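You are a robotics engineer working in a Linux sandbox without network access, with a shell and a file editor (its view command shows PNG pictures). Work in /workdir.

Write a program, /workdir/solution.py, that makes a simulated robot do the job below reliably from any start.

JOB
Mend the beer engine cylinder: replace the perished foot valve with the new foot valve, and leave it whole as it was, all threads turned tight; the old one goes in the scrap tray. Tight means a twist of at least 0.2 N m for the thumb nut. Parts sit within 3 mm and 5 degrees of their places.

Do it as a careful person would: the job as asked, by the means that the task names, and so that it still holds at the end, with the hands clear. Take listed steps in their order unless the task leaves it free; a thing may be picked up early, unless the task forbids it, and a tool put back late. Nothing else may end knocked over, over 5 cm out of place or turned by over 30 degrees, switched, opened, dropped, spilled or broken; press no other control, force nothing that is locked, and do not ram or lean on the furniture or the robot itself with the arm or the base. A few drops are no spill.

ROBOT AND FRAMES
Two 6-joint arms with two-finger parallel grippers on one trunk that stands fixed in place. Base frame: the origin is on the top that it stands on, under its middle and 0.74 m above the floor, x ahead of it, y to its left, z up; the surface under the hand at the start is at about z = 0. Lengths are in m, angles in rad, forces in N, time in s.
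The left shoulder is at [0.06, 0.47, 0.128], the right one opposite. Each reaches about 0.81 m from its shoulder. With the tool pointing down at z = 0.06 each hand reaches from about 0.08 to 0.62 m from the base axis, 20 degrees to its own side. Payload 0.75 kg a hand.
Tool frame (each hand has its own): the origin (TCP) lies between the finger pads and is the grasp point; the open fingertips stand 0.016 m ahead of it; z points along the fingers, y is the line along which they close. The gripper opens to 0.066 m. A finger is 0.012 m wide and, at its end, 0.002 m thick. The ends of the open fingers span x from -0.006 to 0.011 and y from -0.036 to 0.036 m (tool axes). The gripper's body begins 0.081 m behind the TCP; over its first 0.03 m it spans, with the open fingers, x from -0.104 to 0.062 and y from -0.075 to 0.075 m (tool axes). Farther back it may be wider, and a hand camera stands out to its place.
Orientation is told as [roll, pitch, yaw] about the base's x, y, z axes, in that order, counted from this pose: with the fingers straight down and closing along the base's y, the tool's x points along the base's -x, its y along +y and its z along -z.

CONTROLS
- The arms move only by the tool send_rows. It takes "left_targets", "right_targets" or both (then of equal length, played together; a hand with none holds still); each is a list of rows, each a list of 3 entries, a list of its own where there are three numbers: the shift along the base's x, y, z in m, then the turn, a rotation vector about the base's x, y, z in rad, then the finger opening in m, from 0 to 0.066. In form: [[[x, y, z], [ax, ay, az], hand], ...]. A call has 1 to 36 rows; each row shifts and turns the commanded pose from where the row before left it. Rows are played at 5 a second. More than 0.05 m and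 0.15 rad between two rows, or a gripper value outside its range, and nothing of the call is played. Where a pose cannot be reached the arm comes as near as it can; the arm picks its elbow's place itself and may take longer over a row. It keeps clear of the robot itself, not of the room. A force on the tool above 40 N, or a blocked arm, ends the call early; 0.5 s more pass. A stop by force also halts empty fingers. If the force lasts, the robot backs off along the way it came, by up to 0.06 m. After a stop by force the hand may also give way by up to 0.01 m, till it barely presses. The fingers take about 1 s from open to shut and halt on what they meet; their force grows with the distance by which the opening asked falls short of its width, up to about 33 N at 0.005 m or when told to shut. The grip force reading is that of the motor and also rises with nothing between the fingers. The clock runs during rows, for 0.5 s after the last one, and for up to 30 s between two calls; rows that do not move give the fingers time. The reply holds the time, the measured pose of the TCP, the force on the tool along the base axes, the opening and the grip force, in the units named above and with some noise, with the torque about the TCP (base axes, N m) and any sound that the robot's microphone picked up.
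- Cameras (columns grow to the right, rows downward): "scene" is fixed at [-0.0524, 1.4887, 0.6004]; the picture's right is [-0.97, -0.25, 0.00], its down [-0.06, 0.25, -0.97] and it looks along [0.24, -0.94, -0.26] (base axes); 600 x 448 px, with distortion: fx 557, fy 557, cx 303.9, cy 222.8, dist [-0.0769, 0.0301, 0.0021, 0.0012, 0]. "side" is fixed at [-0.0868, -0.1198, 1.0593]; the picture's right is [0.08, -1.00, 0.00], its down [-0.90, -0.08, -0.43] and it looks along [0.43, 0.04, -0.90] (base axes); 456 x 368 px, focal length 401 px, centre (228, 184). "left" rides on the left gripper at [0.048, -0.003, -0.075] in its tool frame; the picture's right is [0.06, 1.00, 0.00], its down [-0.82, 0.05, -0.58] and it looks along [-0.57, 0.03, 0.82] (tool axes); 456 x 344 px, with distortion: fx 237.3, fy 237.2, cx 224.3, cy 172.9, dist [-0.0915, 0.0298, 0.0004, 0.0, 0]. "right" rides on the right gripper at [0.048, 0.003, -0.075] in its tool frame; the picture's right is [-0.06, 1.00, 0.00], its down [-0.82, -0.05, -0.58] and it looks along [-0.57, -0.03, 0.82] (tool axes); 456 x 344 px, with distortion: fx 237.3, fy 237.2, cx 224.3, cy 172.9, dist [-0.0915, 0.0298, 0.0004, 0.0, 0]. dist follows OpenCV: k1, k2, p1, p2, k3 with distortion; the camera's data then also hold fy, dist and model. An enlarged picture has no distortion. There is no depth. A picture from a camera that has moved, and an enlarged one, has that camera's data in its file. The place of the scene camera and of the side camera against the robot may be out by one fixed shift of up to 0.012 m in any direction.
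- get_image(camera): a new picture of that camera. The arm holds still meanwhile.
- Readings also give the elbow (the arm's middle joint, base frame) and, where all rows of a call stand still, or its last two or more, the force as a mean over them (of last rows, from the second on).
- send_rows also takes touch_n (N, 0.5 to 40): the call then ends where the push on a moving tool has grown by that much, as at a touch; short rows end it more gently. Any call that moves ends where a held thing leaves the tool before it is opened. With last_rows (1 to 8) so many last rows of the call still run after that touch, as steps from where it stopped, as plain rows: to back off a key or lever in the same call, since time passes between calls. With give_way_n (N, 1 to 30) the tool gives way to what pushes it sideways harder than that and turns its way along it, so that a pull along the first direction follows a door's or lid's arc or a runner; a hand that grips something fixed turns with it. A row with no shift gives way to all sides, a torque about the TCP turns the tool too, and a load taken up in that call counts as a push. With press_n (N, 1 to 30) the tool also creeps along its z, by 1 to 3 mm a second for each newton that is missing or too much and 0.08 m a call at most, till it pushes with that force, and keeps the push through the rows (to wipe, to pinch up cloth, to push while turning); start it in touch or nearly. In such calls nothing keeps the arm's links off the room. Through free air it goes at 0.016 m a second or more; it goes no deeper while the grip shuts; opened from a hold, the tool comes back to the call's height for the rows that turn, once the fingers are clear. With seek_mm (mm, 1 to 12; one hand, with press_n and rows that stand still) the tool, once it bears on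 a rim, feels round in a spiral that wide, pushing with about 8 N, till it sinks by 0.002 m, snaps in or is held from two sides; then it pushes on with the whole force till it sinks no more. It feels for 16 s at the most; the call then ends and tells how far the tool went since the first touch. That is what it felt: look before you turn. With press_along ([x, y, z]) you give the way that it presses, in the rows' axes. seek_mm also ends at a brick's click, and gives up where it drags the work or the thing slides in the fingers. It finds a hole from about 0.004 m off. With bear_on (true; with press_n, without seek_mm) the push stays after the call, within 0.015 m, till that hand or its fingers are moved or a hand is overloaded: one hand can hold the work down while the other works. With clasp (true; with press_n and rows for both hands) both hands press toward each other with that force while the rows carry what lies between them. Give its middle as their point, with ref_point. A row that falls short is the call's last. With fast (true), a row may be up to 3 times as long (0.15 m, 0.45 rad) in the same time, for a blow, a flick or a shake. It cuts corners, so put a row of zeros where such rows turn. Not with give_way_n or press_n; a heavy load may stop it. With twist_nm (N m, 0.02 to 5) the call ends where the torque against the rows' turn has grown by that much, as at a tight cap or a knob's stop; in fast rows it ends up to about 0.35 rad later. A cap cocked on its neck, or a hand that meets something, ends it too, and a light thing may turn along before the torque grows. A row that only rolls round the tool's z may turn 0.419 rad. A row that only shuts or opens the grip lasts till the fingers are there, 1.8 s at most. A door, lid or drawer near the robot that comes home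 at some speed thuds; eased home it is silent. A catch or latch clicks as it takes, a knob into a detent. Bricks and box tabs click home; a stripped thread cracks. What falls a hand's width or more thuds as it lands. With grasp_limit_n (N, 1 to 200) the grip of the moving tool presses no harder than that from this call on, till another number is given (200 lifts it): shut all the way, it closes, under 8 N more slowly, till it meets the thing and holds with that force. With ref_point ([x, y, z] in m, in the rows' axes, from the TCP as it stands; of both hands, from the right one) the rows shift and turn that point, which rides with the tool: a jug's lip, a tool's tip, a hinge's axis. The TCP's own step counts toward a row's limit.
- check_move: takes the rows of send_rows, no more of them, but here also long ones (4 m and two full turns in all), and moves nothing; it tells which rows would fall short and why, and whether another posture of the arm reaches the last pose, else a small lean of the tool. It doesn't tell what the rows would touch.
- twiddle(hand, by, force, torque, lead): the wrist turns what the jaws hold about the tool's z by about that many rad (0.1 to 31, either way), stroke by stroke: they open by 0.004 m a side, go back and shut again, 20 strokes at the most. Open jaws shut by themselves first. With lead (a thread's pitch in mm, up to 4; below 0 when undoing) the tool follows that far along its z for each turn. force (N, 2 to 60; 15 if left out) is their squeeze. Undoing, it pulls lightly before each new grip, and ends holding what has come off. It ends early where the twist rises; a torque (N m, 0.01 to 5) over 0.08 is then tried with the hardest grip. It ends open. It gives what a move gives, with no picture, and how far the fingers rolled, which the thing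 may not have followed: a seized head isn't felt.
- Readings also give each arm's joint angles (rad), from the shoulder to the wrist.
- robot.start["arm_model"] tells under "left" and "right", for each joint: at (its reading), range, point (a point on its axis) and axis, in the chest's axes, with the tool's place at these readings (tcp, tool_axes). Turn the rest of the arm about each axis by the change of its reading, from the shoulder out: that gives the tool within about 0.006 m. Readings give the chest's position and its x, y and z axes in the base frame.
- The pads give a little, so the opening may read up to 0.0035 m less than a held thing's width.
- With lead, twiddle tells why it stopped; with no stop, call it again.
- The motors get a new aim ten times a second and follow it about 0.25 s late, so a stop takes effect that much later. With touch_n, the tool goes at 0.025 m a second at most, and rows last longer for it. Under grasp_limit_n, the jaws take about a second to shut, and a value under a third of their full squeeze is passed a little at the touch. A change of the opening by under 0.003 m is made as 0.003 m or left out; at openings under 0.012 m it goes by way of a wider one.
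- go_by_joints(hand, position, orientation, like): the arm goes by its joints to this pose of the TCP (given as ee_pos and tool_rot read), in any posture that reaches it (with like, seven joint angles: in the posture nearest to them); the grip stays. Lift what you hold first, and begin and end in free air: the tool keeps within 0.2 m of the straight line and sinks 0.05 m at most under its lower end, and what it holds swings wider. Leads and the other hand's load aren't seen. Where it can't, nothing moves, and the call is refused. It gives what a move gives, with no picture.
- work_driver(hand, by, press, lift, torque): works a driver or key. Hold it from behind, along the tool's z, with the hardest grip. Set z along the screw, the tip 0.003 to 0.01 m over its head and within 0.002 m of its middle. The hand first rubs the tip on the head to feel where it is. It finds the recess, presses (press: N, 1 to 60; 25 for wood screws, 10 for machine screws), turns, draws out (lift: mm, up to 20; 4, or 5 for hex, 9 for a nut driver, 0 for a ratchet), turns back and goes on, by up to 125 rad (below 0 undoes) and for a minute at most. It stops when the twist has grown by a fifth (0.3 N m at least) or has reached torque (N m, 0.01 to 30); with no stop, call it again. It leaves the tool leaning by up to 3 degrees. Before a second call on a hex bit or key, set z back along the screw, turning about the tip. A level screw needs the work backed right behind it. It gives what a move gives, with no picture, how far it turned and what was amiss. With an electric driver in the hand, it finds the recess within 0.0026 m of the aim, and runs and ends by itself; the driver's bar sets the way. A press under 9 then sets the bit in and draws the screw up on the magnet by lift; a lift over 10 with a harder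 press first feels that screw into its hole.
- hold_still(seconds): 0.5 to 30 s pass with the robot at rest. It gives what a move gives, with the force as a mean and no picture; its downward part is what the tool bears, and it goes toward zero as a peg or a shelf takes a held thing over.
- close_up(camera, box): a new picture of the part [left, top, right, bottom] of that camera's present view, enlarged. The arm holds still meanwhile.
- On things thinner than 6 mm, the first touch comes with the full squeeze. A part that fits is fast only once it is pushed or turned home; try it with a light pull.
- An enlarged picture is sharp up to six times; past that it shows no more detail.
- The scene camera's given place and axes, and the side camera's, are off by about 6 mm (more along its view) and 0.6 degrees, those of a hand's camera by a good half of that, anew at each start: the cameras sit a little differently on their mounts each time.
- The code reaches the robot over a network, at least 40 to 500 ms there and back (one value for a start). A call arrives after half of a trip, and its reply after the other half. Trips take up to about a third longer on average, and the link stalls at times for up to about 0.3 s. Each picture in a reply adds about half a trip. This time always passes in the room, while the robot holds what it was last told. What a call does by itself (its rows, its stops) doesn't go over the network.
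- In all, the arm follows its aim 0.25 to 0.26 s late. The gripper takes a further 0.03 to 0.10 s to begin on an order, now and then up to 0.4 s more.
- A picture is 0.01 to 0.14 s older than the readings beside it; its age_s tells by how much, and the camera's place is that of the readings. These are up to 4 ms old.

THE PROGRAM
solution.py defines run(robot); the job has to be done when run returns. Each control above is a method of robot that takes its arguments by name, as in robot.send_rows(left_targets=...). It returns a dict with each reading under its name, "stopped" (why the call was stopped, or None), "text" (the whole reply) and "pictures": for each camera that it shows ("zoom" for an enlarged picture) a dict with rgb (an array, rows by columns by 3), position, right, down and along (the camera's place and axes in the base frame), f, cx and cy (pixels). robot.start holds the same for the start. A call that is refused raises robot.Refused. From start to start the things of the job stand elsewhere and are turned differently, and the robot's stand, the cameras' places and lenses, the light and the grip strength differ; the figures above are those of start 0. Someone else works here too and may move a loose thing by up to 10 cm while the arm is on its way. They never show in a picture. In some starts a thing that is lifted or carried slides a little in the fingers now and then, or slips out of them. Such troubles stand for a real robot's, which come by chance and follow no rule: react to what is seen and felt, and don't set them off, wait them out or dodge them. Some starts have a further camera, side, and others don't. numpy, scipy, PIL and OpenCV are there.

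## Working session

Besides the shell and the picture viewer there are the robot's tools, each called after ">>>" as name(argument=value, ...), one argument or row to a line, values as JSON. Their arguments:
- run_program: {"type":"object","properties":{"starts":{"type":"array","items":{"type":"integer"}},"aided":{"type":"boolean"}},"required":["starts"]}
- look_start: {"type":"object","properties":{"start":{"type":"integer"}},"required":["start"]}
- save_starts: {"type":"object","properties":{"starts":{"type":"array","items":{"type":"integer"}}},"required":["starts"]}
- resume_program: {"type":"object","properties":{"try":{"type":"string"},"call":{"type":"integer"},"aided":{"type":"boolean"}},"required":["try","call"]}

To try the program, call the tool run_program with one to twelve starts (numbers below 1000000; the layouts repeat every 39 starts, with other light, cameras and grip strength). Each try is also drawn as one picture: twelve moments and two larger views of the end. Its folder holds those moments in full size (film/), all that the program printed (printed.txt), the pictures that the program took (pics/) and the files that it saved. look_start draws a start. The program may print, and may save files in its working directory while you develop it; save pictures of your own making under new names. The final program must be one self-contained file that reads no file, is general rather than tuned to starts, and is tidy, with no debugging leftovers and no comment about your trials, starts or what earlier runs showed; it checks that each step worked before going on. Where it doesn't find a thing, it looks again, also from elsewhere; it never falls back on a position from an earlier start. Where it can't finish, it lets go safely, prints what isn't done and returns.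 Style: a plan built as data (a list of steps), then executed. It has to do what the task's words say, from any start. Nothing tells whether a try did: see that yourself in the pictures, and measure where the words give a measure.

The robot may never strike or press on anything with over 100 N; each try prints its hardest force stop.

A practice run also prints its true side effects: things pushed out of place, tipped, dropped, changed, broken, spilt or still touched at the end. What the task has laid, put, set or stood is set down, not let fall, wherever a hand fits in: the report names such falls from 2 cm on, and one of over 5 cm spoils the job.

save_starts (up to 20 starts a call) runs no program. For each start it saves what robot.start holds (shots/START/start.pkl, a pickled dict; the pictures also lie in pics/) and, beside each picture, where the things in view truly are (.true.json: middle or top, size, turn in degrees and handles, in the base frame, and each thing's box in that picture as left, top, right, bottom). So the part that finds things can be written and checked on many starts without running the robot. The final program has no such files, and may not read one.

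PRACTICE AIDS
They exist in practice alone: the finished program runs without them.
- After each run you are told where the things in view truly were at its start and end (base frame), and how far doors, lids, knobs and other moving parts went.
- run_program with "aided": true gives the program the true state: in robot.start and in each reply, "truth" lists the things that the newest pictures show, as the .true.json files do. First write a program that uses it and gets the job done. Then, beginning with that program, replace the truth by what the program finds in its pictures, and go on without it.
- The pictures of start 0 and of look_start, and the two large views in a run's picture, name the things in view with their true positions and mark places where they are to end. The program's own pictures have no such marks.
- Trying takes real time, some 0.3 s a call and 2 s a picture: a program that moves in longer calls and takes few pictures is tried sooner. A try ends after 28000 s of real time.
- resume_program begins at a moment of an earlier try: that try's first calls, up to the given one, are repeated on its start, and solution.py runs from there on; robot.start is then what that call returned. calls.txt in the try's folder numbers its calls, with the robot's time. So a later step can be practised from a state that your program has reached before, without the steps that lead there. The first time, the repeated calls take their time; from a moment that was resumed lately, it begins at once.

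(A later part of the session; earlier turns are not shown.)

```bash
cd /workdir && ls && wc -l src/* tmp/*.py && cat src/a_geom.py src/b_view.py src/b2_find.py src/c_parts.py
```

```text
__pycache__
pics
runs
shots
solution.py
src
start0
tmp
  164 src/a_geom.py
   16 src/b2_find.py
  147 src/b_view.py
   30 src/c_parts.py
  308 src/d_arm.py
   86 tmp/dev0.py
   12 tmp/dims.py
   27 tmp/e1.py
   16 tmp/e2.py
    5 tmp/e3.py
   18 tmp/e4.py
   15 tmp/e5.py
   25 tmp/e6.py
   18 tmp/mont.py
   15 tmp/plot.py
    9 tmp/summ.py
   15 tmp/t1.py
   24 tmp/t2.py
   18 tmp/t3.py
   41 tmp/t4.py
   32 tmp/t5.py
   16 tmp/t6.py
   18 tmp/t7.py
   21 tmp/topview.py
   11 tmp/vis.py
   54 tmp/xlib.py
 1161 total
import cv2
import numpy as np
from scipy.ndimage import map_coordinates
from scipy.spatial import ConvexHull
from scipy.spatial.transform import Rotation

# ---------------------------------------------------------------- poses

UP = np.array([0.0, 0.0, 1.0])
TOOL_DOWN = np.diag([-1.0, 1.0, -1.0])
DEG = np.pi / 180


def rot(vector):
    return Rotation.from_rotvec(vector).as_matrix()


def rotvec(matrix):
    return Rotation.from_matrix(matrix[:3, :3]).as_rotvec()


def pose(place=(0, 0, 0), axes=None):
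    out = np.eye(4)
    out[:3, 3] = place
    if axes is not None:
        out[:3, :3] = axes
    return out


def inv(T):
    return pose(-T[:3, :3].T @ T[:3, 3], T[:3, :3].T)


def apply(T, points):
    return np.asarray(points) @ T[:3, :3].T + T[:3, 3]


def unit(v):
    return v / np.maximum(np.linalg.norm(v, axis=-1, keepdims=True), 1e-12)


def wrap(angle):
    return (angle + np.pi) % (2 * np.pi) - np.pi


def standing(x, y, z=0.0, yaw=0.0):
    return pose((x, y, z), rot(UP * yaw))


def yaw_of(T):
    return np.arctan2(T[1, 0], T[0, 0])


def tilt_of(T):
    return np.arccos(np.clip(T[2, 2], -1, 1))


def nudged(T, step):
    """T shifted by step[:3] and turned by step[3:], both in its own axes."""
    return T @ pose(step[:3], rot(step[3:]))


def step_between(A, B):
    D = inv(A) @ B
    return np.r_[D[:3, 3], rotvec(D)]


def skew(v):
    return np.array([[0, -v[2], v[1]], [v[2], 0, -v[0]], [-v[1], v[0], 0]])


def adjoint(T):
    """Maps a small step in the axes of T's child frame to one in its parent's."""
    R = T[:3, :3]
    return np.block([[R, skew(T[:3, 3]) @ R], [np.zeros((3, 3)), R]])


# ---------------------------------------------------------------- solids


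class Round:
    """A cylinder along z, with a bore if it has one."""

    def __init__(self, radius, z0, z1, bore=0.0, at=(0.0, 0.0), drawn="tbs"):
        self.radius, self.z0, self.z1, self.bore = radius, z0, z1, bore
        self.at, self.drawn = np.array(at, float), drawn

    def edges(self, eye, gap):
        out = []
        rims = {"t": (self.radius, self.z1), "b": (self.radius, self.z0),
                "i": (self.bore, self.z1), "u": (self.bore, self.z0)}
        for key, (r, z) in rims.items():
            if key in self.drawn:
                a = np.linspace(0, 2 * np.pi, max(16, int(2 * np.pi * r / gap)), endpoint=False)
                c, s = np.cos(a), np.sin(a)
                out.append((np.c_[self.at[0] + r * c, self.at[1] + r * s, 0 * a + z], np.c_[-s, c, 0 * a]))
        to_eye = eye[:2] - self.at
        if "s" in self.drawn and np.hypot(*to_eye) > 1.3 * self.radius:
            for side in (-1, 1):
                a = np.arctan2(to_eye[1], to_eye[0]) + side * np.arccos(self.radius / np.hypot(*to_eye))
                foot = self.at + self.radius * np.array([np.cos(a), np.sin(a)])
                out.append(segment(np.r_[foot, self.z0], np.r_[foot, self.z1], gap))
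        return out

    def within(self, radius, start, ray):
        o, d = start[:, :2] - self.at, ray[:, :2]
        a = np.maximum((d * d).sum(1), 1e-14)
        b = (o * d).sum(1) / a
        root = np.sqrt(np.maximum(b * b - ((o * o).sum(1) - radius ** 2) / a, 0))
        return -b - root, -b + root

    def blocks(self, start, ray, inset):
        dz = np.where(np.abs(ray[:, 2]) < 1e-9, 1e-9, ray[:, 2])
        ta, tb = (self.z0 + inset - start[:, 2]) / dz, (self.z1 - inset - start[:, 2]) / dz
        lo, hi = self.within(self.radius - inset, start, ray)
        lo = np.maximum(np.maximum(lo, np.minimum(ta, tb)), 0)
        hi = np.minimum(np.minimum(hi, np.maximum(ta, tb)), 1)
        hit = hi > lo + 1e-9
        if self.bore:
            a, b = self.within(self.bore + inset, start, ray)
            hit &= (a > lo) | (b < hi)
        return hit


class Convex:
    """The convex hull of some corners; lines are the pairs of corners that show as edges."""

    def __init__(self, corners, lines=()):
        self.corners, self.lines = np.array(corners, float), lines
        self.planes = np.unique(ConvexHull(self.corners).equations.round(7), axis=0)

    def edges(self, eye, gap):
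        return [segment(self.corners[a], self.corners[b], gap) for a, b in self.lines]

    def blocks(self, start, ray, inset):
        height = start @ self.planes[:, :3].T + self.planes[:, 3] + inset
        rate = ray @ self.planes[:, :3].T
        rate = np.where(np.abs(rate) < 1e-12, 1e-12, rate)
        t = -height / rate
        return np.where(rate > 0, t, 1).min(1).clip(None, 1) > np.where(rate < 0, t, 0).max(1).clip(0, None)


def segment(a, b, gap):
    n = max(2, int(np.linalg.norm(b - a) / gap))
    return a + (b - a) * ((np.arange(n) + 0.5) / n)[:, None], np.tile(unit(b - a), (n, 1))


def block(half_x, half_y, z0, z1, drawn="tbs"):
    corners = [(sx * half_x, sy * half_y, z) for z in (z0, z1) for sx, sy in ((1, 1), (-1, 1), (-1, -1), (1, -1))]
    lines = {"b": [(i, (i + 1) % 4) for i in range(4)], "t": [(4 + i, 4 + (i + 1) % 4) for i in range(4)],
             "s": [(i, i + 4) for i in range(4)]}
    return Convex(corners, [line for key in drawn for line in lines[key]])


def hidden(points, eye, bodies, inset):
    """Which points lie behind one of the bodies, each a list of solids with its pose."""
    out = np.zeros(len(points), bool)
    for solids, T in bodies:
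        back = inv(T)
        start = apply(back, points)
        ray = apply(back, eye) - start
        for solid in solids:
            out |= solid.blocks(start, ray, inset)
    return out


# ---------------------------------------------------------------- pictures


class View:
    """A picture with its lens; places are given in the camera's own axes."""

    def __init__(self, picture):
        self.rgb = np.asarray(picture["rgb"])
        self.height, self.width = self.rgb.shape[:2]
        self.f = np.array([picture["f"], picture.get("fy", picture["f"])], float)
        self.centre = np.array([picture["cx"], picture["cy"]], float)
        self.dist = np.array(picture.get("dist", np.zeros(5)), float)
        self.told = pose(picture["position"], Rotation.from_matrix(
            np.array([picture["right"], picture["down"], picture["along"]]).T).as_matrix())
        self.slopes = {}

    def project(self, points):
        points = np.atleast_2d(points)
        xy = points[:, :2] / np.maximum(points[:, 2:], 1e-3)
        if self.dist.any():
            k1, k2, p1, p2, k3 = self.dist
            x, y = xy.T
            r = np.minimum(x * x + y * y, 2.5)
            gain = 1 + r * (k1 + r * (k2 + r * k3))
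            xy = np.c_[x * gain + 2 * p1 * x * y + p2 * (r + 2 * x * x), y * gain + p1 * (r + 2 * y * y) + 2 * p2 * x * y]
        return xy * self.f + self.centre - 0.5

    def rays(self, pixels):
        xy = (np.atleast_2d(pixels) + 0.5 - self.centre) / self.f
        if self.dist.any():
            xy = cv2.undistortPoints(xy.reshape(-1, 1, 2).astype(float), np.eye(3), self.dist).reshape(-1, 2)
        return unit(np.c_[xy, np.ones(len(xy))])

    def inside(self, pixels, margin=3):
        return ((pixels >= margin) & (pixels <= (self.width - 1 - margin, self.height - 1 - margin))).all(-1)

    def slope(self, blur):
        """The change of each colour along the columns and the rows, against its brightness nearby."""
        if blur not in self.slopes:
            smooth = cv2.GaussianBlur(self.rgb.astype(np.float32), (0, 0), blur)
            size = 2 * int(2 + 2 * blur) + 1
            level = cv2.blur(cv2.dilate(smooth, np.ones((size, size))), (5, 5)) + 14
            self.slopes[blur] = np.dstack([cv2.Sobel(smooth, cv2.CV_32F, dx, 1 - dx) / level for dx in (1, 0)]) * (blur / 6)
        return self.slopes[blur]

    def contrast(self, pixels, normals, blur):
        """How strong an edge runs through each pixel, across its normal; edges that run otherwise count less."""
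        slope = self.slope(blur)
        u, v = (np.ascontiguousarray(pixels[..., k], np.float32) for k in (0, 1))
        gx, gy = (cv2.remap(slope[..., k:k + 3], u, v, cv2.INTER_LINEAR) for k in (0, 3))
        nx, ny = normals[..., 0, None], normals[..., 1, None]
        across, along = ((gx * nx + gy * ny) ** 2).sum(-1), ((gy * nx - gx * ny) ** 2).sum(-1)
        return np.sqrt(across) * (across / (across + along + 1e-12)) ** 2


def outline(view, solids, T, others=(), gap_px=4.0):
    """The edge points of a part at T that the camera can see, with their tangents, in the part's axes."""
    eye = inv(T)[:3, 3]
    gap = gap_px * max(np.linalg.norm(eye), 0.05) / view.f[0]
    pieces = [piece for solid in solids for piece in solid.edges(eye, gap)]
    points, tangents = (np.vstack([piece[k] for piece in pieces]) for k in (0, 1))
    seen = apply(T, points)
    keep = (seen[:, 2] > 0.02) & view.inside(view.project(seen), 1)
    keep &= np.linalg.norm(np.cross(unit(points - eye), tangents), axis=1) > np.random.default_rng(0).random(len(points))
    points, tangents, seen = points[keep], tangents[keep], seen[keep]
    keep = ~hidden(seen, np.zeros(3), [(solids, T)], 0.00012) & ~hidden(seen, np.zeros(3), others, 0.00012)
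    return points[keep], tangents[keep]


def drawn(view, points, tangents, T):
    pixels = view.project(apply(T, points))
    along = unit(view.project(apply(T, points + 1e-4 * tangents)) - pixels)
    return pixels, along[:, ::-1] * (1, -1)


def leverage(view, points, normals, T):
    """Pixels that each edge point moves along its normal for a small step of the part."""
    here = view.project(apply(T, points))
    return np.stack([((view.project(apply(nudged(T, 1e-5 * e), points)) - here) * normals).sum(1) / 1e-5
                     for e in np.eye(6)], 1)


def nearest_edges(view, pixels, normals, reach, blur):
    """For each point, how far along its normal the likeliest edge lies and how clear that edge is (0 to 1)."""
    offsets = np.arange(-reach - 1, reach + 1.01, 0.5)
    profile = view.contrast(pixels[:, None] + offsets[None, :, None] * normals[:, None], normals[:, None], blur)
    mid = profile[:, 1:-1]
    peak = (mid > profile[:, :-2]) & (mid >= profile[:, 2:])
    clear = mid ** 2 / (mid ** 2 + 0.035 ** 2)
    merit = peak * clear * mid ** 0.3 * np.exp(-0.5 * (offsets[1:-1] / (0.6 * reach)) ** 2)
    rows, best = np.arange(len(pixels)), merit.argmax(1)
    a, b, c = (profile[rows, best + k] for k in range(3))
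    shift = offsets[best + 1] + 0.25 * (a - c) / np.minimum(a - 2 * b + c, -1e-9)
    found = merit[rows, best] > 0
    return np.where(found, shift, 0), clear[rows, best] * found


class Fit:
    """A part's pose in the camera's axes, what the picture tells of it, and the share of its edges that were met."""

    def __init__(self, T, info, share, count):
        self.T, self.info, self.share, self.count = T, info, share, count


def refine(view, solids, T, prior, spread, others=(), reaches=(6, 4, 3, 2, 1.5, 1.5)):
    """Pull a part's edges onto the picture's; prior and its covariance spread hold what the picture leaves open."""
    stiff = np.linalg.inv(spread)
    info, share, count = np.zeros((6, 6)), 0.0, 0
    for reach in reaches:
        points, tangents = outline(view, solids, T, others)
        if len(points) < 12:
            return Fit(T, np.zeros((6, 6)), 0.0, len(points))
        pixels, normals = drawn(view, points, tangents, T)
        shift, clear = nearest_edges(view, pixels, normals, reach, 1.3 if reach > 3 else 0.8)
        J = leverage(view, points, normals, T)
        off, step = step_between(T, prior), np.zeros(6)
        worth = min(1.0, 60 / len(points)) / 0.5 ** 2
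        for width in (reach * 0.7, reach * 0.45, reach * 0.33, reach * 0.33):
            weight = clear * worth / (1 + ((shift - J @ step) / width) ** 2) ** 2
            info = J.T @ (J * weight[:, None])
            step = np.linalg.solve(info + stiff, J.T @ (weight * shift) + stiff @ off)
        T = nudged(T, step)
        share = float((clear * np.exp(-0.5 * ((shift - J @ step) / 0.8) ** 2)).mean())
        count = len(points)
    return Fit(T, info, share, count)


def slide(view, solids, T, reach, others=(), keep=3):
    """The best few turns of the camera, by up to reach pixels, that lay the part's edges on the picture's."""
    points, tangents = outline(view, solids, T, others, 7.0)
    if len(points) < 12:
        return []
    pixels, normals = drawn(view, points, tangents, T)
    blur = 2.0 if reach > 12 else 1.3
    grid = np.arange(-np.ceil(reach / 2), np.ceil(reach / 2) + 1) * 2
    shifts = np.stack(np.meshgrid(grid, grid), -1).reshape(-1, 2)
    strength = view.contrast(pixels[:, None] + shifts[None], normals[:, None], blur)
    score = (strength ** 2 / (strength ** 2 + 0.05 ** 2)).mean(0).reshape(len(grid), -1).astype(np.float32)
    tops = np.flatnonzero(score >= cv2.dilate(score, np.ones((5, 5))))
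    middle = pixels.mean(0)
    out = []
    for k in tops[np.argsort(-score.ravel()[tops])][:keep]:
        turn = np.cross(view.rays(middle)[0], view.rays(middle + shifts[k])[0])
        out.append((pose(axes=rot(turn)) @ T, float(score.ravel()[k])))
    return out


def locate(view, solids, T, spread, others=(), keep=3):
    """Fit a part that is expected at T, within the covariance spread."""
    points, tangents = outline(view, solids, T, others, 7.0)
    if len(points) < 8:
        return Fit(T, np.zeros((6, 6)), 0.0, 0)
    J = leverage(view, points, drawn(view, points, tangents, T)[1], T)
    doubt = np.sqrt(np.einsum("ij,jk,ik->i", J, spread, J).max())
    starts = [T]
    if doubt > 1.5:
        starts += [found for found, _ in slide(view, solids, T, min(3 * doubt + 2, 70), others, keep)]
    reaches = (10, 8, 6, 4, 3, 2, 1.5) if doubt > 8 else (6, 4, 3, 2, 1.5, 1.5)
    fits = [refine(view, solids, start, T, spread, others, reaches) for start in starts]
    stiff = np.linalg.inv(spread)
    return max(fits, key=lambda fit: fit.share - 0.003 * step_between(T, fit.T) @ stiff @ step_between(T, fit.T))


# ---------------------------------------------------------------- the parts, each in its own axes with z from its foot

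ROD_Y, ROD_TOP = 0.05, 0.177
BASE = ([block(0.0447, 0.0778, 0.0, 0.008, "tb"), block(0.034, 0.063, 0.008, 0.034),
         Round(0.0329, 0.034, 0.0382, bore=0.029, drawn="t")]
        + [Round(0.003, 0.034, ROD_TOP, at=(0, y), drawn="s") for y in (-ROD_Y, ROD_Y)]
        + [Round(0.0038, 0.008, 0.0083, at=(x, y), drawn="t") for x in (-0.0373, 0.0373) for y in (-0.0702, 0.0702)])

SHAPES = {
    "barrel": [Round(0.028, 0.0, 0.115, bore=0.025, drawn="tbsi")],
    "piston": [Round(0.0245, 0.0, 0.02), Round(0.005, 0.02, 0.1515, drawn="s")],
    "cover": [block(0.029, 0.063, 0.006, 0.016), Round(0.0125, 0.016, 0.032, bore=0.006, drawn="t")],
    "nut": [Round(0.0127, 0.0, 0.014, bore=0.0035, drawn="t")],
}
SEATS = {"barrel": standing(0, 0, 0.04), "piston": standing(0, 0, 0.06), "cover": standing(0, 0, 0.149),
         "nut 1": standing(0, ROD_Y, 0.165), "nut 2": standing(0, -ROD_Y, 0.165)}

TIP_Z = 0.016


def fingers(opening, margin=0.0):
    """Both fingers in the tool's axes; with a margin, a cover for all that they may hide."""
    corners = np.array([(0.0088, -0.0001, 0.016), (-0.0013, -0.0001, 0.016), (0.0088, 0.0016, 0.016), (-0.0013, 0.0016, 0.016),
                        (0.0202, 0.0053, -0.041), (-0.0203, 0.0053, -0.041), (0.0202, 0.0267, -0.041), (-0.0203, 0.0267, -0.041)])
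    if margin:
        corners = np.vstack([corners, [(x, y, z) for x in (-0.026, 0.024) for y in (0.005, 0.03) for z in (-0.05, -0.07)]])
        corners = corners + margin * np.c_[np.sign(corners[:, 0]), np.tile([-1, -1, 1, 1], 4), np.ones(16)]
    return [Convex((corners + (0, opening / 2, 0)) * (1, side, 1), [(0, 1), (0, 2), (1, 5), (2, 6)]) for side in (-1, 1)]
```

```bash
cd /workdir && cat src/d_arm.py tmp/dev0.py tmp/e6.py tmp/mk.sh
```

```text
# ---------------------------------------------------------------- the arm

JOINTS = [0, 1, 3, 4, 5, 6]
OPEN = 0.066


class Trouble(Exception):
    """A step did not work."""


class Chain:
    """The arm's joints as the readings have them."""

    def __init__(self, model, chest):
        self.at = np.array(model["at"])[JOINTS]
        self.axes = unit(np.array(model["axis"])[JOINTS])
        self.points = np.array(model["point"])[JOINTS] + chest
        self.limits = np.array(model["range"])[JOINTS]
        self.tool = pose(np.array(model["tcp"]) + chest, Rotation.from_matrix(np.array(model["tool_axes"]).T).as_matrix())

    def frames(self, q):
        """Each joint's axis, a point on it, and the tool's pose."""
        T, axes, points = np.eye(4), [], []
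        for axis, point, R in zip(self.axes, self.points, rot(self.axes * (q - self.at)[:, None])):
            axes.append(T[:3, :3] @ axis)
            points.append(apply(T, point))
            T = T @ pose(point - R @ point, R)
        return np.array(axes), np.array(points), T @ self.tool

    def jacobian(self, q):
        axes, points, tool = self.frames(q)
        return np.vstack([np.cross(axes, tool[:3, 3] - points).T, axes.T])

    def solve(self, goal):
        """Joint angles for a tool pose with the elbow up, or None where they don't reach it with room to spare."""
        away = (goal[:3, 3] - 0.2 * goal[:3, 2] - self.points[0])[:2]
        heading = np.arctan2(away[1], away[0])
        q = np.array([heading * self.axes[0, 2], 0, 1.5, 0, 1.6, wrap(tool_angles(goal)[0] - heading) * self.axes[5, 2]])
        for _ in range(40):
            miss = gap_between(self.frames(q)[2], goal)
            if np.abs(miss).max() < 1e-4:
                q[5] = wrap(q[5])
                return q if (q > self.limits[:, 0] + 0.05).all() and (q < self.limits[:, 1] - 0.05).all() else None
            J = self.jacobian(q)
            q = q + np.clip(np.linalg.solve(J.T @ J + 1e-5 * np.eye(6), J.T @ miss), -0.4, 0.4)
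        return None


def gap_between(A, B):
    """The shift and turn in the base's axes that take A to B."""
    return np.r_[B[:3, 3] - A[:3, 3], rotvec(B[:3, :3] @ A[:3, :3].T)]


def tool_axes(yaw, lean=(0.0, 0.0)):
    return rot((lean[0], lean[1], 0.0)) @ rot(UP * yaw) @ TOOL_DOWN


def tool_angles(T):
    """The yaw and lean for which tool_axes gives T's axes."""
    across = np.cross(-UP, T[:3, 2])
    lean = unit(across) * np.arctan2(np.linalg.norm(across), -T[2, 2])
    return yaw_of(rot(-lean) @ T[:3, :3] @ TOOL_DOWN), lean[:2]


class Calibration:
    """What lies between the readings and the truth, fitted to the hand camera's sights of the base and the fingers.

    Its numbers: 6 joint offsets, 4 joints' give under weight, the arm's stand (3), the tool on the wrist (5),
    the camera on the tool (6), and the base on the bench (3).
    """

    MEAN = np.r_[np.zeros(6), np.array([0.0, 0.1, 0.9, 0.3]) * DEG, np.zeros(17)]
    SPREAD = np.r_[0.02, 0.015, 0.015, 0.05, 0.03, 0.05, np.array([0.1, 0.2, 0.3, 0.3]) * DEG, 0.001, 0.003, 0.003,
                   0.0007, 0.0007, 0.001, 0.003, 0.003, [0.004] * 3, [0.006] * 3, 0.02, 0.02, 0.1]
    MOUNT, BENCH = slice(18, 24), slice(24, 27)

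    def __init__(self, chain):
        self.chain, self.x = chain, self.MEAN.copy()
        self.cov = np.diag(self.SPREAD ** 2)
        self.guess = np.eye(4)
        self.sights, self.finger_sights = [], []

    @property
    def base(self):
        x, y, yaw = self.x[self.BENCH]
        return self.guess @ standing(x, y, 0, yaw)

    @property
    def mount(self):
        return nudged(np.eye(4), self.x[self.MOUNT])

    def levers(self, q, load):
        """The first 18 numbers' ways of moving the tool, as twists in the base's axes."""
        axes, points, tool = self.chain.frames(q)
        weights = [(1, 0.8, (points[1] + points[2]) / 2), (2, 0.6, (points[2] + points[4]) / 2),
                   (4, 0.4, (points[4] + points[5]) / 2), (5, 0.5, apply(tool, (-0.008, 0, -0.1))),
                   (5, load, apply(tool, (0, 0, 0.03)))]
        torque = [sum(np.cross(at - points[j], -9.81 * mass * UP) @ axes[j] for link, mass, at in weights if link >= j)
                  for j in range(1, 5)]
        turns = np.vstack([np.cross(points, axes).T, axes.T])
        return np.hstack([turns, turns[:, 1:5] * torque, adjoint(pose(points[1]))[:, 2:5], adjoint(tool)[:, :5]])

    def error(self, levers):
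        """The motion that takes a read pose to the true one."""
        x, E = self.x, np.eye(4)
        stages = [levers[:, 10:13] @ x[10:13]]
        stages += [levers[:, j] * x[j] + (levers[:, 5 + j] * x[5 + j] if 1 <= j <= 4 else 0) for j in range(6)]
        for twist in stages + [levers[:, 13:18] @ x[13:18]]:
            shift, turn = twist[:3], twist[3:]
            E = E @ pose(shift + np.cross(turn, shift) / 2 + np.cross(turn, np.cross(turn, shift)) / 6, rot(turn))
        return E

    def expect(self, told, levers):
        """The base in the camera's axes, and how the numbers move it."""
        T = inv(self.error(levers) @ told @ self.mount) @ self.base
        return T, np.hstack([-adjoint(inv(self.base)) @ levers, -adjoint(inv(T)), np.eye(6)[:, [0, 1, 5]]])

    @staticmethod
    def wobble(T, size=1.0):
        """The covariance, in the axes of a part at T, of what the numbers can't describe."""
        A = adjoint(inv(T) @ pose((0, 0, 0.05)))
        return A @ np.diag((size * np.array([0.0004] * 3 + [0.002] * 3)) ** 2) @ A.T

    def solve(self):
        for _ in range(2):
            H = np.diag(self.SPREAD ** -2.0)
            g = H @ (self.MEAN - self.x)
            for k, (told, levers, fit) in enumerate(self.sights):
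                T, J = self.expect(told, levers)
                newest = k == len(self.sights) - 1
                info = np.linalg.solve(np.eye(6) + fit.info @ self.wobble(T, 0.25 if newest else 1.0), fit.info)
                miss = step_between(T, fit.T)
                if not newest and k > 1:
                    info = info / (1 + miss @ info @ miss / 40)
                H += J.T @ info @ J
                g += J.T @ info @ miss
            for nominal, fit in self.finger_sights:
                T = inv(nominal @ self.mount)
                J = -adjoint(inv(T))
                H[self.MOUNT, self.MOUNT] += J.T @ fit.info @ J
                g[self.MOUNT] += J.T @ fit.info @ step_between(T, fit.T)
            self.cov = np.linalg.inv(H)
            self.x = self.x + self.cov @ g


class Arm:
    """The left arm, moved and measured in true poses."""

    def __init__(self, robot):
        self.robot, self.reply = robot, robot.start
        self.chain = Chain(robot.start["arm_model"]["left"], np.array(robot.start["chest position"]))
        self.cal = Calibration(self.chain)
        self.asked, self.load = OPEN, 0.0
        self.play = np.array([0.006, 0.008, 0.008, 0.0025, 0.0025, 0.004])
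        self.lag, self.way = np.zeros(6), np.zeros(6)

    @property
    def q(self):
        return np.array(self.reply["left_joint angles"])[JOINTS]

    @property
    def read(self):
        return pose(self.reply["left_ee_pos"], Rotation.from_euler("xyz", self.reply["left_tool_rot"]).as_matrix() @ TOOL_DOWN)

    @property
    def tool(self):
        return self.cal.error(self.cal.levers(self.q, self.load)) @ self.read

    @property
    def opening(self):
        return self.reply["left_opening"]

    @property
    def force(self):
        return np.array(self.reply.get("left_mean force", self.reply["left_ft_force"]))

    def call(self, control, **arguments):
        self.reply = getattr(self.robot, control)(**arguments)
        return self.reply["stopped"]

    def rows(self, steps, **options):
        """Play rows of shift and turn; returns why they stopped early, if they did."""
        for first in range(0, len(steps), 36):
            rows = [[[float(v) for v in s[:3]], [float(v) for v in s[3:]], float(self.asked)] for s in steps[first:first + 36]]
            stopped = self.call("send_rows", left_targets=rows, **options)
            if stopped:
                return stopped
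        return None

    def grip(self, opening, **options):
        self.asked = float(np.clip(opening, 0, OPEN))
        self.rows([np.zeros(6)] * 2, **options)
        return self.opening

    def reading_for(self, goal):
        """The pose and joint angles that are read when the tool is truly at goal."""
        read, q = goal, self.q
        for _ in range(2):
            q = self.chain.solve(read)
            if q is None:
                return None, None
            read = inv(self.cal.error(self.cal.levers(q, self.load))) @ goal
        return read, q

    def reaches(self, goal):
        return self.reading_for(goal)[0] is not None

    def take_up(self, change):
        """What the joints' commands need beyond a change of their angles to get through their friction."""
        way = np.sign(change)
        moving = np.abs(change) > (0.0004, 0.0004, 0.0004, 0.001, 0.001, 0.002)
        return moving * way * np.maximum(self.play - way * self.lag, 0.0007)

    def note_lag(self, asked, moved):
        """Follow where each joint stands in its dead band, and learn the band's width from reversals."""
        self.lag = self.lag + asked - moved
        for j in np.flatnonzero(np.abs(moved) > 0.0015):
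            way = np.sign(moved[j])
            if way == -self.way[j] and abs(moved[j]) < 0.03:
                self.play[j] = np.clip(self.play[j] + 0.2 * (way * self.lag[j] - self.play[j]), 0.001, 0.016)
            self.way[j], self.lag[j] = way, way * self.play[j]
        self.lag = np.clip(self.lag, -2 * self.play, 2 * self.play)

    def go(self, goal, speed=0.15, free=True, **options):
        """One straight move; free says that nothing is in touch."""
        start, q0 = self.read, self.q
        if np.abs(gap_between(self.tool, goal) / (0.02, 0.02, 0.02, 0.1, 0.1, 0.1)).max() < 1:
            end, q1 = inv(self.cal.error(self.cal.levers(q0, self.load))) @ goal, None
        else:
            end, q1 = self.reading_for(goal)
            if end is None:
                raise Trouble("the arm does not reach there")
        (yaw0, lean0), (yaw1, lean1) = tool_angles(start), tool_angles(end)
        turn = wrap(yaw1 - yaw0)
        if q1 is not None:
            whole = (q1[5] - q0[5]) * self.chain.axes[5, 2] + (q1[0] - q0[0]) * self.chain.axes[0, 2]
            turn += 2 * np.pi * np.round((whole - turn) / (2 * np.pi))
        shift = end[:3, 3] - start[:3, 3]
        n = int(np.ceil(max(np.linalg.norm(shift) / (speed / 5), np.hypot(turn, np.linalg.norm(lean1 - lean0)) / 0.125, 1)))
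        path = [pose(start[:3, 3] + shift * s, tool_axes(yaw0 + turn * s, lean0 + (lean1 - lean0) * s)) for s in np.linspace(0, 1, n + 1)]
        steps = [gap_between(a, b) for a, b in zip(path, path[1:])]
        J = self.chain.jacobian(q0)
        change = np.linalg.solve(J, steps[0]) * n
        extra = self.take_up(change)
        steps[0] = steps[0] + J @ extra
        stopped = self.rows(steps, **options)
        if q1 is None and free and not stopped:
            self.note_lag(change + extra, np.linalg.solve(J, gap_between(start, self.read)))
        else:
            last = change if q1 is None else np.linalg.solve(self.chain.jacobian(self.q), steps[-1]) * min(n, 3)
            self.lag = np.clip(self.lag + last + extra * (q1 is None), -self.play, self.play)
            self.way = np.where(np.abs(last) > 2 * self.play, np.sign(last), 0)
        return stopped

    def miss(self, goal, point=(0, 0, TIP_Z)):
        """How far a point that rides with the tool is from where goal would have it."""
        return apply(goal, point) - apply(self.tool, point)

    def settle(self, goal, within=0.0004, point=(0, 0, TIP_Z), speed=0.15, tries=6):
        """Go to goal and correct until the point is there."""
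        for _ in range(tries):
            miss = self.miss(goal, point) * (1, 1, 0.5)
            if np.linalg.norm(miss) < within and np.linalg.norm(gap_between(self.tool, goal)[3:]) < 0.004 + 5 * within:
                return
            if self.go(goal, speed):
                raise Trouble("the arm met something: " + self.reply["stopped"])


class Eye:
    """The left hand's camera."""

    def __init__(self, arm):
        self.arm = arm
        self.lens = View(arm.robot.start["pictures"]["left"])
        self.mounts = [inv(arm.read) @ self.lens.told]

    @property
    def nominal(self):
        return nudged(self.mounts[0], np.median([step_between(self.mounts[0], m) for m in self.mounts], 0))

    @property
    def mount(self):
        return self.nominal @ self.arm.cal.mount

    def picture(self, points=None, margin=12):
        """A picture, enlarged to these points if there are any; its .T is the camera's true pose."""
        arm = self.arm
        if points is None:
            view = View(arm.robot.get_image(camera="left")["pictures"]["left"])
        else:
            pixels = self.lens.project(apply(inv(arm.tool @ self.mount), points))
            size = np.array([self.lens.width, self.lens.height])
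            lo, hi = np.clip(pixels.min(0) - margin, 0, size), np.clip(pixels.max(0) + margin, 0, size)
            half = size / 2 * np.clip(((hi - lo) / size).max(), 1 / 5.5, 1)
            middle = np.clip((lo + hi) / 2, half, size - half)
            box = [int(round(v)) for v in (*(middle - half), *(middle + half))]
            view = View(arm.robot.close_up(camera="left", box=box)["pictures"]["zoom"])
        if len(self.mounts) < 15:
            self.mounts.append(inv(arm.read) @ view.told)
        view.levers = arm.cal.levers(arm.q, arm.load)
        view.hand = (fingers(arm.opening, 0.0007), inv(self.mount))
        return self.placed(view)

    def placed(self, view):
        view.T = self.arm.cal.error(view.levers) @ view.told @ self.arm.cal.mount
        return view

import pickle
np.set_printoptions(precision=4,suppress=True,linewidth=170)
LOG=open('log.txt','w')
def log(*a): print(*a,file=LOG,flush=True)
def mm(v): return (np.array(v)*1000).round(1)
def dg(v): return np.degrees(v).round(1)
def show(arm,tag=''):
    r=arm.reply; T=inv(arm.cal.base)@arm.tool; y,l=tool_angles(T)
    log(f"{tag} t={r['time']:.0f} p={mm(T[:3,3])} yaw={dg(y)} lean={dg(l)} F={r['left_ft_force']} Tq={r['left_wrist_torque']} o={mm(arm.opening)} gf={r['left_grasp_force']} st={r['stopped']}")
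def extra(arm): log('   TEXT:',' | '.join(l for l in arm.reply['text'].split('\n') if not l.startswith(('left_','right_','chest','time'))))
def truth(r,W):
    for t in r.get('truth') or []:
        if any(w in t['name'] for w in ('valve','barrel','piston','cover','nut')) and 'spindle' not in t['name'] and 'centre' in t: log('     ',t['name'],mm(apply(inv(W),t['centre'])),t['size'],'yaw',t['yaw'],'tilt',t['tilt'])
def peek(arm,name,P=None,half=0.08,cam='scene'):
    v=View(arm.robot.start['pictures'][cam] if cam in arm.robot.start.get('pictures',{}) and 'arm_model' in arm.robot.start else arm.start['pictures'][cam])
    P=apply(arm.tool,(0,0,0.02)) if P is None else P
    c=apply(inv(v.told),P); u=v.project(c)[0]; w=half*v.f[0]/c[2]
    r=arm.robot.close_up(camera=cam,box=[int(max(0,u[0]-1.33*w)),int(max(0,u[1]-w)),int(min(v.width,u[0]+1.33*w)),int(min(v.height,u[1]+w))])
    cv2.imwrite(name+'.png',r['pictures']['zoom']['rgb'][:,:,::-1]); pickle.dump((r['pictures']['zoom'],r.get('truth')),open(name+'.pkl','wb')); return r
def overlay(view,items,others=(),scale=1.5):
    im=cv2.resize(np.ascontiguousarray(view.rgb[:,:,::-1]),None,fx=scale,fy=scale,interpolation=cv2.INTER_CUBIC)
    for k,(solids,T) in enumerate(items):
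        P,t=outline(view,solids,T,list(others)+[it for j,it in enumerate(items) if j!=k])
        for u in view.project(apply(T,P)) if len(P) else []:
            cv2.circle(im,tuple(((u+0.5)*scale-0.5).round().astype(int)),1,[(0,255,0),(255,0,255),(255,255,0),(0,0,255)][k%4],-1)
    return im
def keepview(view,name,**k):
    cv2.imwrite(name+'.png',view.rgb[:,:,::-1]); d={a:b for a,b in view.__dict__.items() if a not in('slopes','hand')}; pickle.dump((d,k),open(name+'.pkl','wb'))
def moved(solids,T):
    import copy
    out=[]
    for s in solids:
        if isinstance(s,Round): out.append(Round(s.radius,s.z0+T[2,3],s.z1+T[2,3],s.bore,s.at+T[:2,3],s.drawn))
        else: out.append(Convex(apply(T,s.corners),s.lines))
    return out
def whole(names): return BASE+[s for n in names for s in moved(SHAPES[n.split()[0]],SEATS[n])]
def sight(arm,eye,names,tag,others=()):
    cal=arm.cal; M=whole(names)
    pts=apply(cal.base,[(x,y,z) for x,y,z in [(a*.045,b*.078,0) for a in(-1,1) for b in(-1,1)]+[(0,b*.063,.18) for b in(-1,1)]])
    v=eye.picture(pts,25 if len(cal.sights)<2 else 8)
    T,J=cal.expect(v.told,v.levers); o=[v.hand]+[(s,inv(eye.mount)@H) for s,H in others]
    f=locate(v,M,T,J@cal.cov@J.T+cal.wobble(T,2),o)
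    st=step_between(inv(T)@inv(eye.mount),inv(f.T)@inv(eye.mount))
    log(tag,'sight share',round(f.share,2),f.count,'tool surprise',mm(st[:3]),dg(st[3:]))
    cv2.imwrite(tag+'_o.png',overlay(v,[(M,f.T)],o))
    if f.share>0.4: cal.sights.append((v.told,v.levers,f)); cal.solve()
    keepview(eye.placed(v),tag,base=cal.base,mount=eye.mount,opening=arm.opening)
    return v
def fingercal(arm,eye,tag):
    cal=arm.cal
    v=eye.picture(apply(arm.tool,[(0.01,s*(arm.opening/2+0.008),z) for s in(-1,1) for z in (0.016,-0.012)]),15)
    T=inv(eye.mount); A=adjoint(inv(T))
    f=locate(v,fingers(arm.opening),T,A@cal.cov[cal.MOUNT,cal.MOUNT]@A.T+cal.wobble(T,.5))
    log(tag,'fingers',round(f.share,2),f.count,mm(step_between(T,f.T)[:3]),dg(step_between(T,f.T)[3:]))
    cv2.imwrite(tag+'_o.png',overlay(v,[(fingers(arm.opening),f.T)]))
    cal.finger_sights.append((eye.nominal,f)); cal.solve()
def look_pose(target,R,dist,lean=18):
    return pose(np.array(target)-R@(np.array([0.048,-0.003,-0.075])+dist*np.array([-np.sin(lean*DEG),0,np.cos(lean*DEG)])),R)
def at(arm,x,y,z,yaw,lean=(0,0)): return arm.cal.base@pose((x,y,z),tool_axes(yaw*DEG,np.array(lean)*DEG))
def save_state(arm,eye,name,**k):
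    r=arm.robot; arm.robot=None
    sl=[(eye.lens,eye.lens.slopes)]; eye.lens.slopes={}
    def plain(o):
        if isinstance(o,(Arm,Eye,Chain,Calibration,View,Fit)): return {'__c':type(o).__name__,**{a:plain(b) for a,b in o.__dict__.items() if a not in('arm',)}}
        if isinstance(o,(list,tuple)): return type(o)(plain(x) for x in o)
        return o
    pickle.dump((plain(arm),plain(eye),k),open(name+'.state','wb')); arm.robot=r; log('STATE',name,'time',arm.reply['time'])
def load_state(robot,path):
    def real(o):
        if isinstance(o,dict) and '__c' in o:
            x=object.__new__(globals()[o['__c']]); x.__dict__.update({a:real(b) for a,b in o.items() if a!='__c'}); return x
        if isinstance(o,(list,tuple)): return type(o)(real(x) for x in o)
        return o
    a,e,k=pickle.load(open(path,'rb')); arm,eye=real(a),real(e); arm.robot=robot; eye.arm=arm
    return arm,eye,k
def begin(robot):
    arm=Arm(robot); eye=Eye(arm); cal=arm.cal; arm.start={'pictures':{k:dict(v) for k,v in robot.start['pictures'].items()}}
    t={t['name']:t for t in robot.start['truth'] if 'centre' in t}['top cover']
    cal.guess=standing(*t['centre'][:2],0,(t['yaw']+90)*DEG); arm.W=cal.guess.copy()
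    names=list(SEATS); c=apply(cal.base,(0,0,0.05))
    for k,(yaw,pitch,d) in enumerate([(-45,-5,0.34),(20,-12,0.32),(-50,-22,0.31),(-110,-10,0.33)]):
        G=look_pose(c,rot(UP*yaw*DEG)@rot((0,pitch*DEG,0))@TOOL_DOWN,d); arm.go(G); sight(arm,eye,names,f's{k}')
        if k==2: arm.grip(0.035); arm.go(G@pose((0.12,0,-0.08))); fingercal(arm,eye,'fc'); arm.asked=OPEN
    log('cal',dg(cal.x[:10]),mm(cal.x[13:16]),mm(cal.x[18:21]),dg(cal.x[21:24]),mm(cal.x[24:26]),dg(cal.x[26]))
    return arm,eye
def run(robot):
    arm=Arm(robot); rng=np.random.default_rng(0)
    def trim(goal,gain=1.0):
        J=arm.chain.jacobian(arm.q); miss=arm.miss(goal)
        lever=J[:3]+np.cross(J[3:].T,arm.tool[:3,2]*TIP_Z).T
        ch=np.zeros(6); ch[3:5]=np.linalg.solve(lever[:2,3:5],miss[:2])
        ex=arm.take_up(ch)*gain; s=arm.read
        arm.rows([J@(ch+ex)]); arm.note_lag(ch+ex,np.linalg.solve(J,gap_between(s,arm.read)))
    out={}
    for P in ([0.28,0.2,0.28],[0.3,0.35,0.12]):
        arm.go(pose([P[0],P[1],0.3],tool_axes(-0.8)))
        for rep in range(4):
          for mode in ('full','half','none','trim','trim0'):
            arm.play=np.array([0.006,0.008,0.008,0.002,0.002,0.003])
            G=pose(np.array(P)+rng.normal(size=3)*0.02,tool_axes(-0.8+rng.normal()*0.2)); arm.go(pose((0,0,0.03))@G); arm.go(G); e=[]
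            for i in range(5):
                e.append(np.r_[np.linalg.norm(arm.miss(G)[:2])*1000,abs(arm.miss(G)[2])*1000,np.degrees(np.linalg.norm(gap_between(arm.tool,G)[3:5]))])
                if i==4: break
                arm.play=np.array([0.006,0.008,0.008,0.002,0.002,0.003])
                if mode=='full': arm.go(G)
                elif mode in('half','none'):
                    t=arm.take_up; arm.take_up=lambda c:t(c)*(0.6 if mode=='half' else 0); arm.go(G); del arm.take_up
                else: trim(G,1.0 if mode=='trim' else 0.4)
            out.setdefault(mode,[]).append(e)
    for m,e in out.items(): e=np.array(e); log(m,'lat',np.sqrt((e[:,:,0]**2).mean(0)).round(2),'z',e[:,:,1].mean(0).round(2),'lean',e[:,:,2].mean(0).round(2))
cat src/a_geom.py src/b_view.py src/b2_find.py src/c_parts.py src/d_arm.py tmp/dev0.py $1 > solution.py; python3 -m py_compile solution.py
```

View /workdir/start0/pics/000_scene.png

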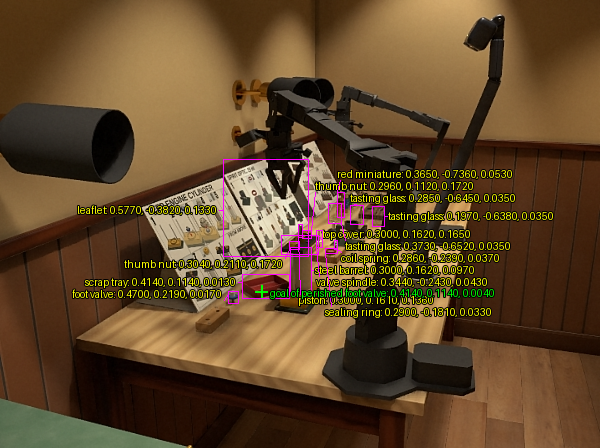

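```bash
cd /workdir && ls runs/* | head -150; ls tmp/*.png | head -50; cat tmp/e4.py tmp/e5.py
```

```text
runs/003_start0:
a1.png
a2.png
a3.png
a4.png
a5.png
a6.png
b1.png
b2.png
c1.png
calls.txt
film
film.png
pics
printed.txt
solution.py

runs/004_start0:
calls.txt
film
film.png
g-76.pkl
g-76.png
g104.pkl
g104.png
g14.pkl
g14.png
h104.pkl
h104.png
i104.pkl
i104.png
l-76.pkl
l-76.png
l0.pkl
l0.png
l104.pkl
l104.png
l14.pkl
l14.png
l30.pkl
l30.png
pics
printed.txt
solution.py

runs/005_start0:
calls.txt
film
film.png
full.pkl
full.png
pics
printed.txt
solution.py
sq.pkl
sq.png
tall.pkl
tall.png
v00.pkl
v00.png
v01.pkl
v01.png
v02.pkl
v02.png
v03.pkl
v03.png
v04.pkl
v04.png
v05.pkl
v05.png
v06.pkl
v06.png
v07.pkl
v07.png
v08.pkl
v08.png
v09.pkl
v09.png
v10.pkl
v10.png
v11.pkl
v11.png
v12.pkl
v12.png
v13.pkl
v13.png
v14.pkl
v14.png
wide.pkl
wide.png
z00.pkl
z00.png
z01.pkl
z01.png
z02.pkl
z02.png
z03.pkl
z03.png
z04.pkl
z04.png
z05.pkl
z05.png
z06.pkl
z06.png
z07.pkl
z07.png
z08.pkl
z08.png
z09.pkl
z09.png
z10.pkl
z10.png
z11.pkl
z11.png
z12.pkl
z12.png
z13.pkl
z13.png
z14.pkl
z14.png

runs/005_start24:
calls.txt
film
film.png
full.pkl
full.png
pics
printed.txt
solution.py
sq.pkl
sq.png
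tall.pkl
tall.png
v00.pkl
v00.png
v01.pkl
v01.png
v02.pkl
v02.png
v03.pkl
v03.png
v04.pkl
v04.png
v05.pkl
v05.png
v06.pkl
v06.png
v07.pkl
v07.png
tmp/m.png
def run(robot):
    x=X(robot); log=[]
    orig=x.rows
    def rows(r,**k):
        o=orig(r,**k); log.append((r,{a:b for a,b in o.items() if a.startswith('left') or a=='time'})); return o
    x.rows=rows
    log.append(([],{a:b for a,b in robot.start.items() if a.startswith('left') or a=='time'}))
    rng=np.random.default_rng(1)
    for P in ([0.28,0.2,0.26],[0.3,0.35,0.1]):
        x.go([P[0],P[1],0.28]); x.go(P,ori(-45))
        for ax in range(3):
            e=np.eye(3)[ax]
            for sg in (1,-1,-1,1):
                for i in range(5): x.rel(e*0.0015*sg)
        for i in range(30):
            d=rng.normal(size=3)*0.003-0.2*(x.p-P); x.rel(d,rng.normal(size=3)*0.008)
        for i in range(4): x.rel()
    pickle.dump((log,robot.start['arm_model']['left']),open('log.pkl','wb'))
def run(robot):
    arm,eye=begin(robot); names=list(SEATS)
    arm.go(at(arm,0,0.05,0.25,-90)); arm.grip(0.036); sight(arm,eye,names,'n0')
    for z in (0.215,0.2,0.183):
        G=at(arm,0,0.05,z,-90)
        for i in range(5):
            arm.go(G,0.05); show(arm,f'z{z}')
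            if np.linalg.norm(arm.miss(G))<0.0004: break
        log('play',mm(arm.play))
        if z==0.2: sight(arm,eye,names,'n1')
    sight(arm,eye,names,'n2'); show(arm); peek(arm,'p0',half=0.05)
    save_state(arm,eye,'A')
    arm.grip(0.0); show(arm,'shut'); peek(arm,'p1',half=0.05); sight(arm,eye,names,'n3')
    for i in range(3):
        arm.call('twiddle',hand='left',by=-6.28,force=40,lead=-1.0); show(arm,'tw'); extra(arm); truth(peek(arm,f'p{i+2}',half=0.05),arm.W)
```

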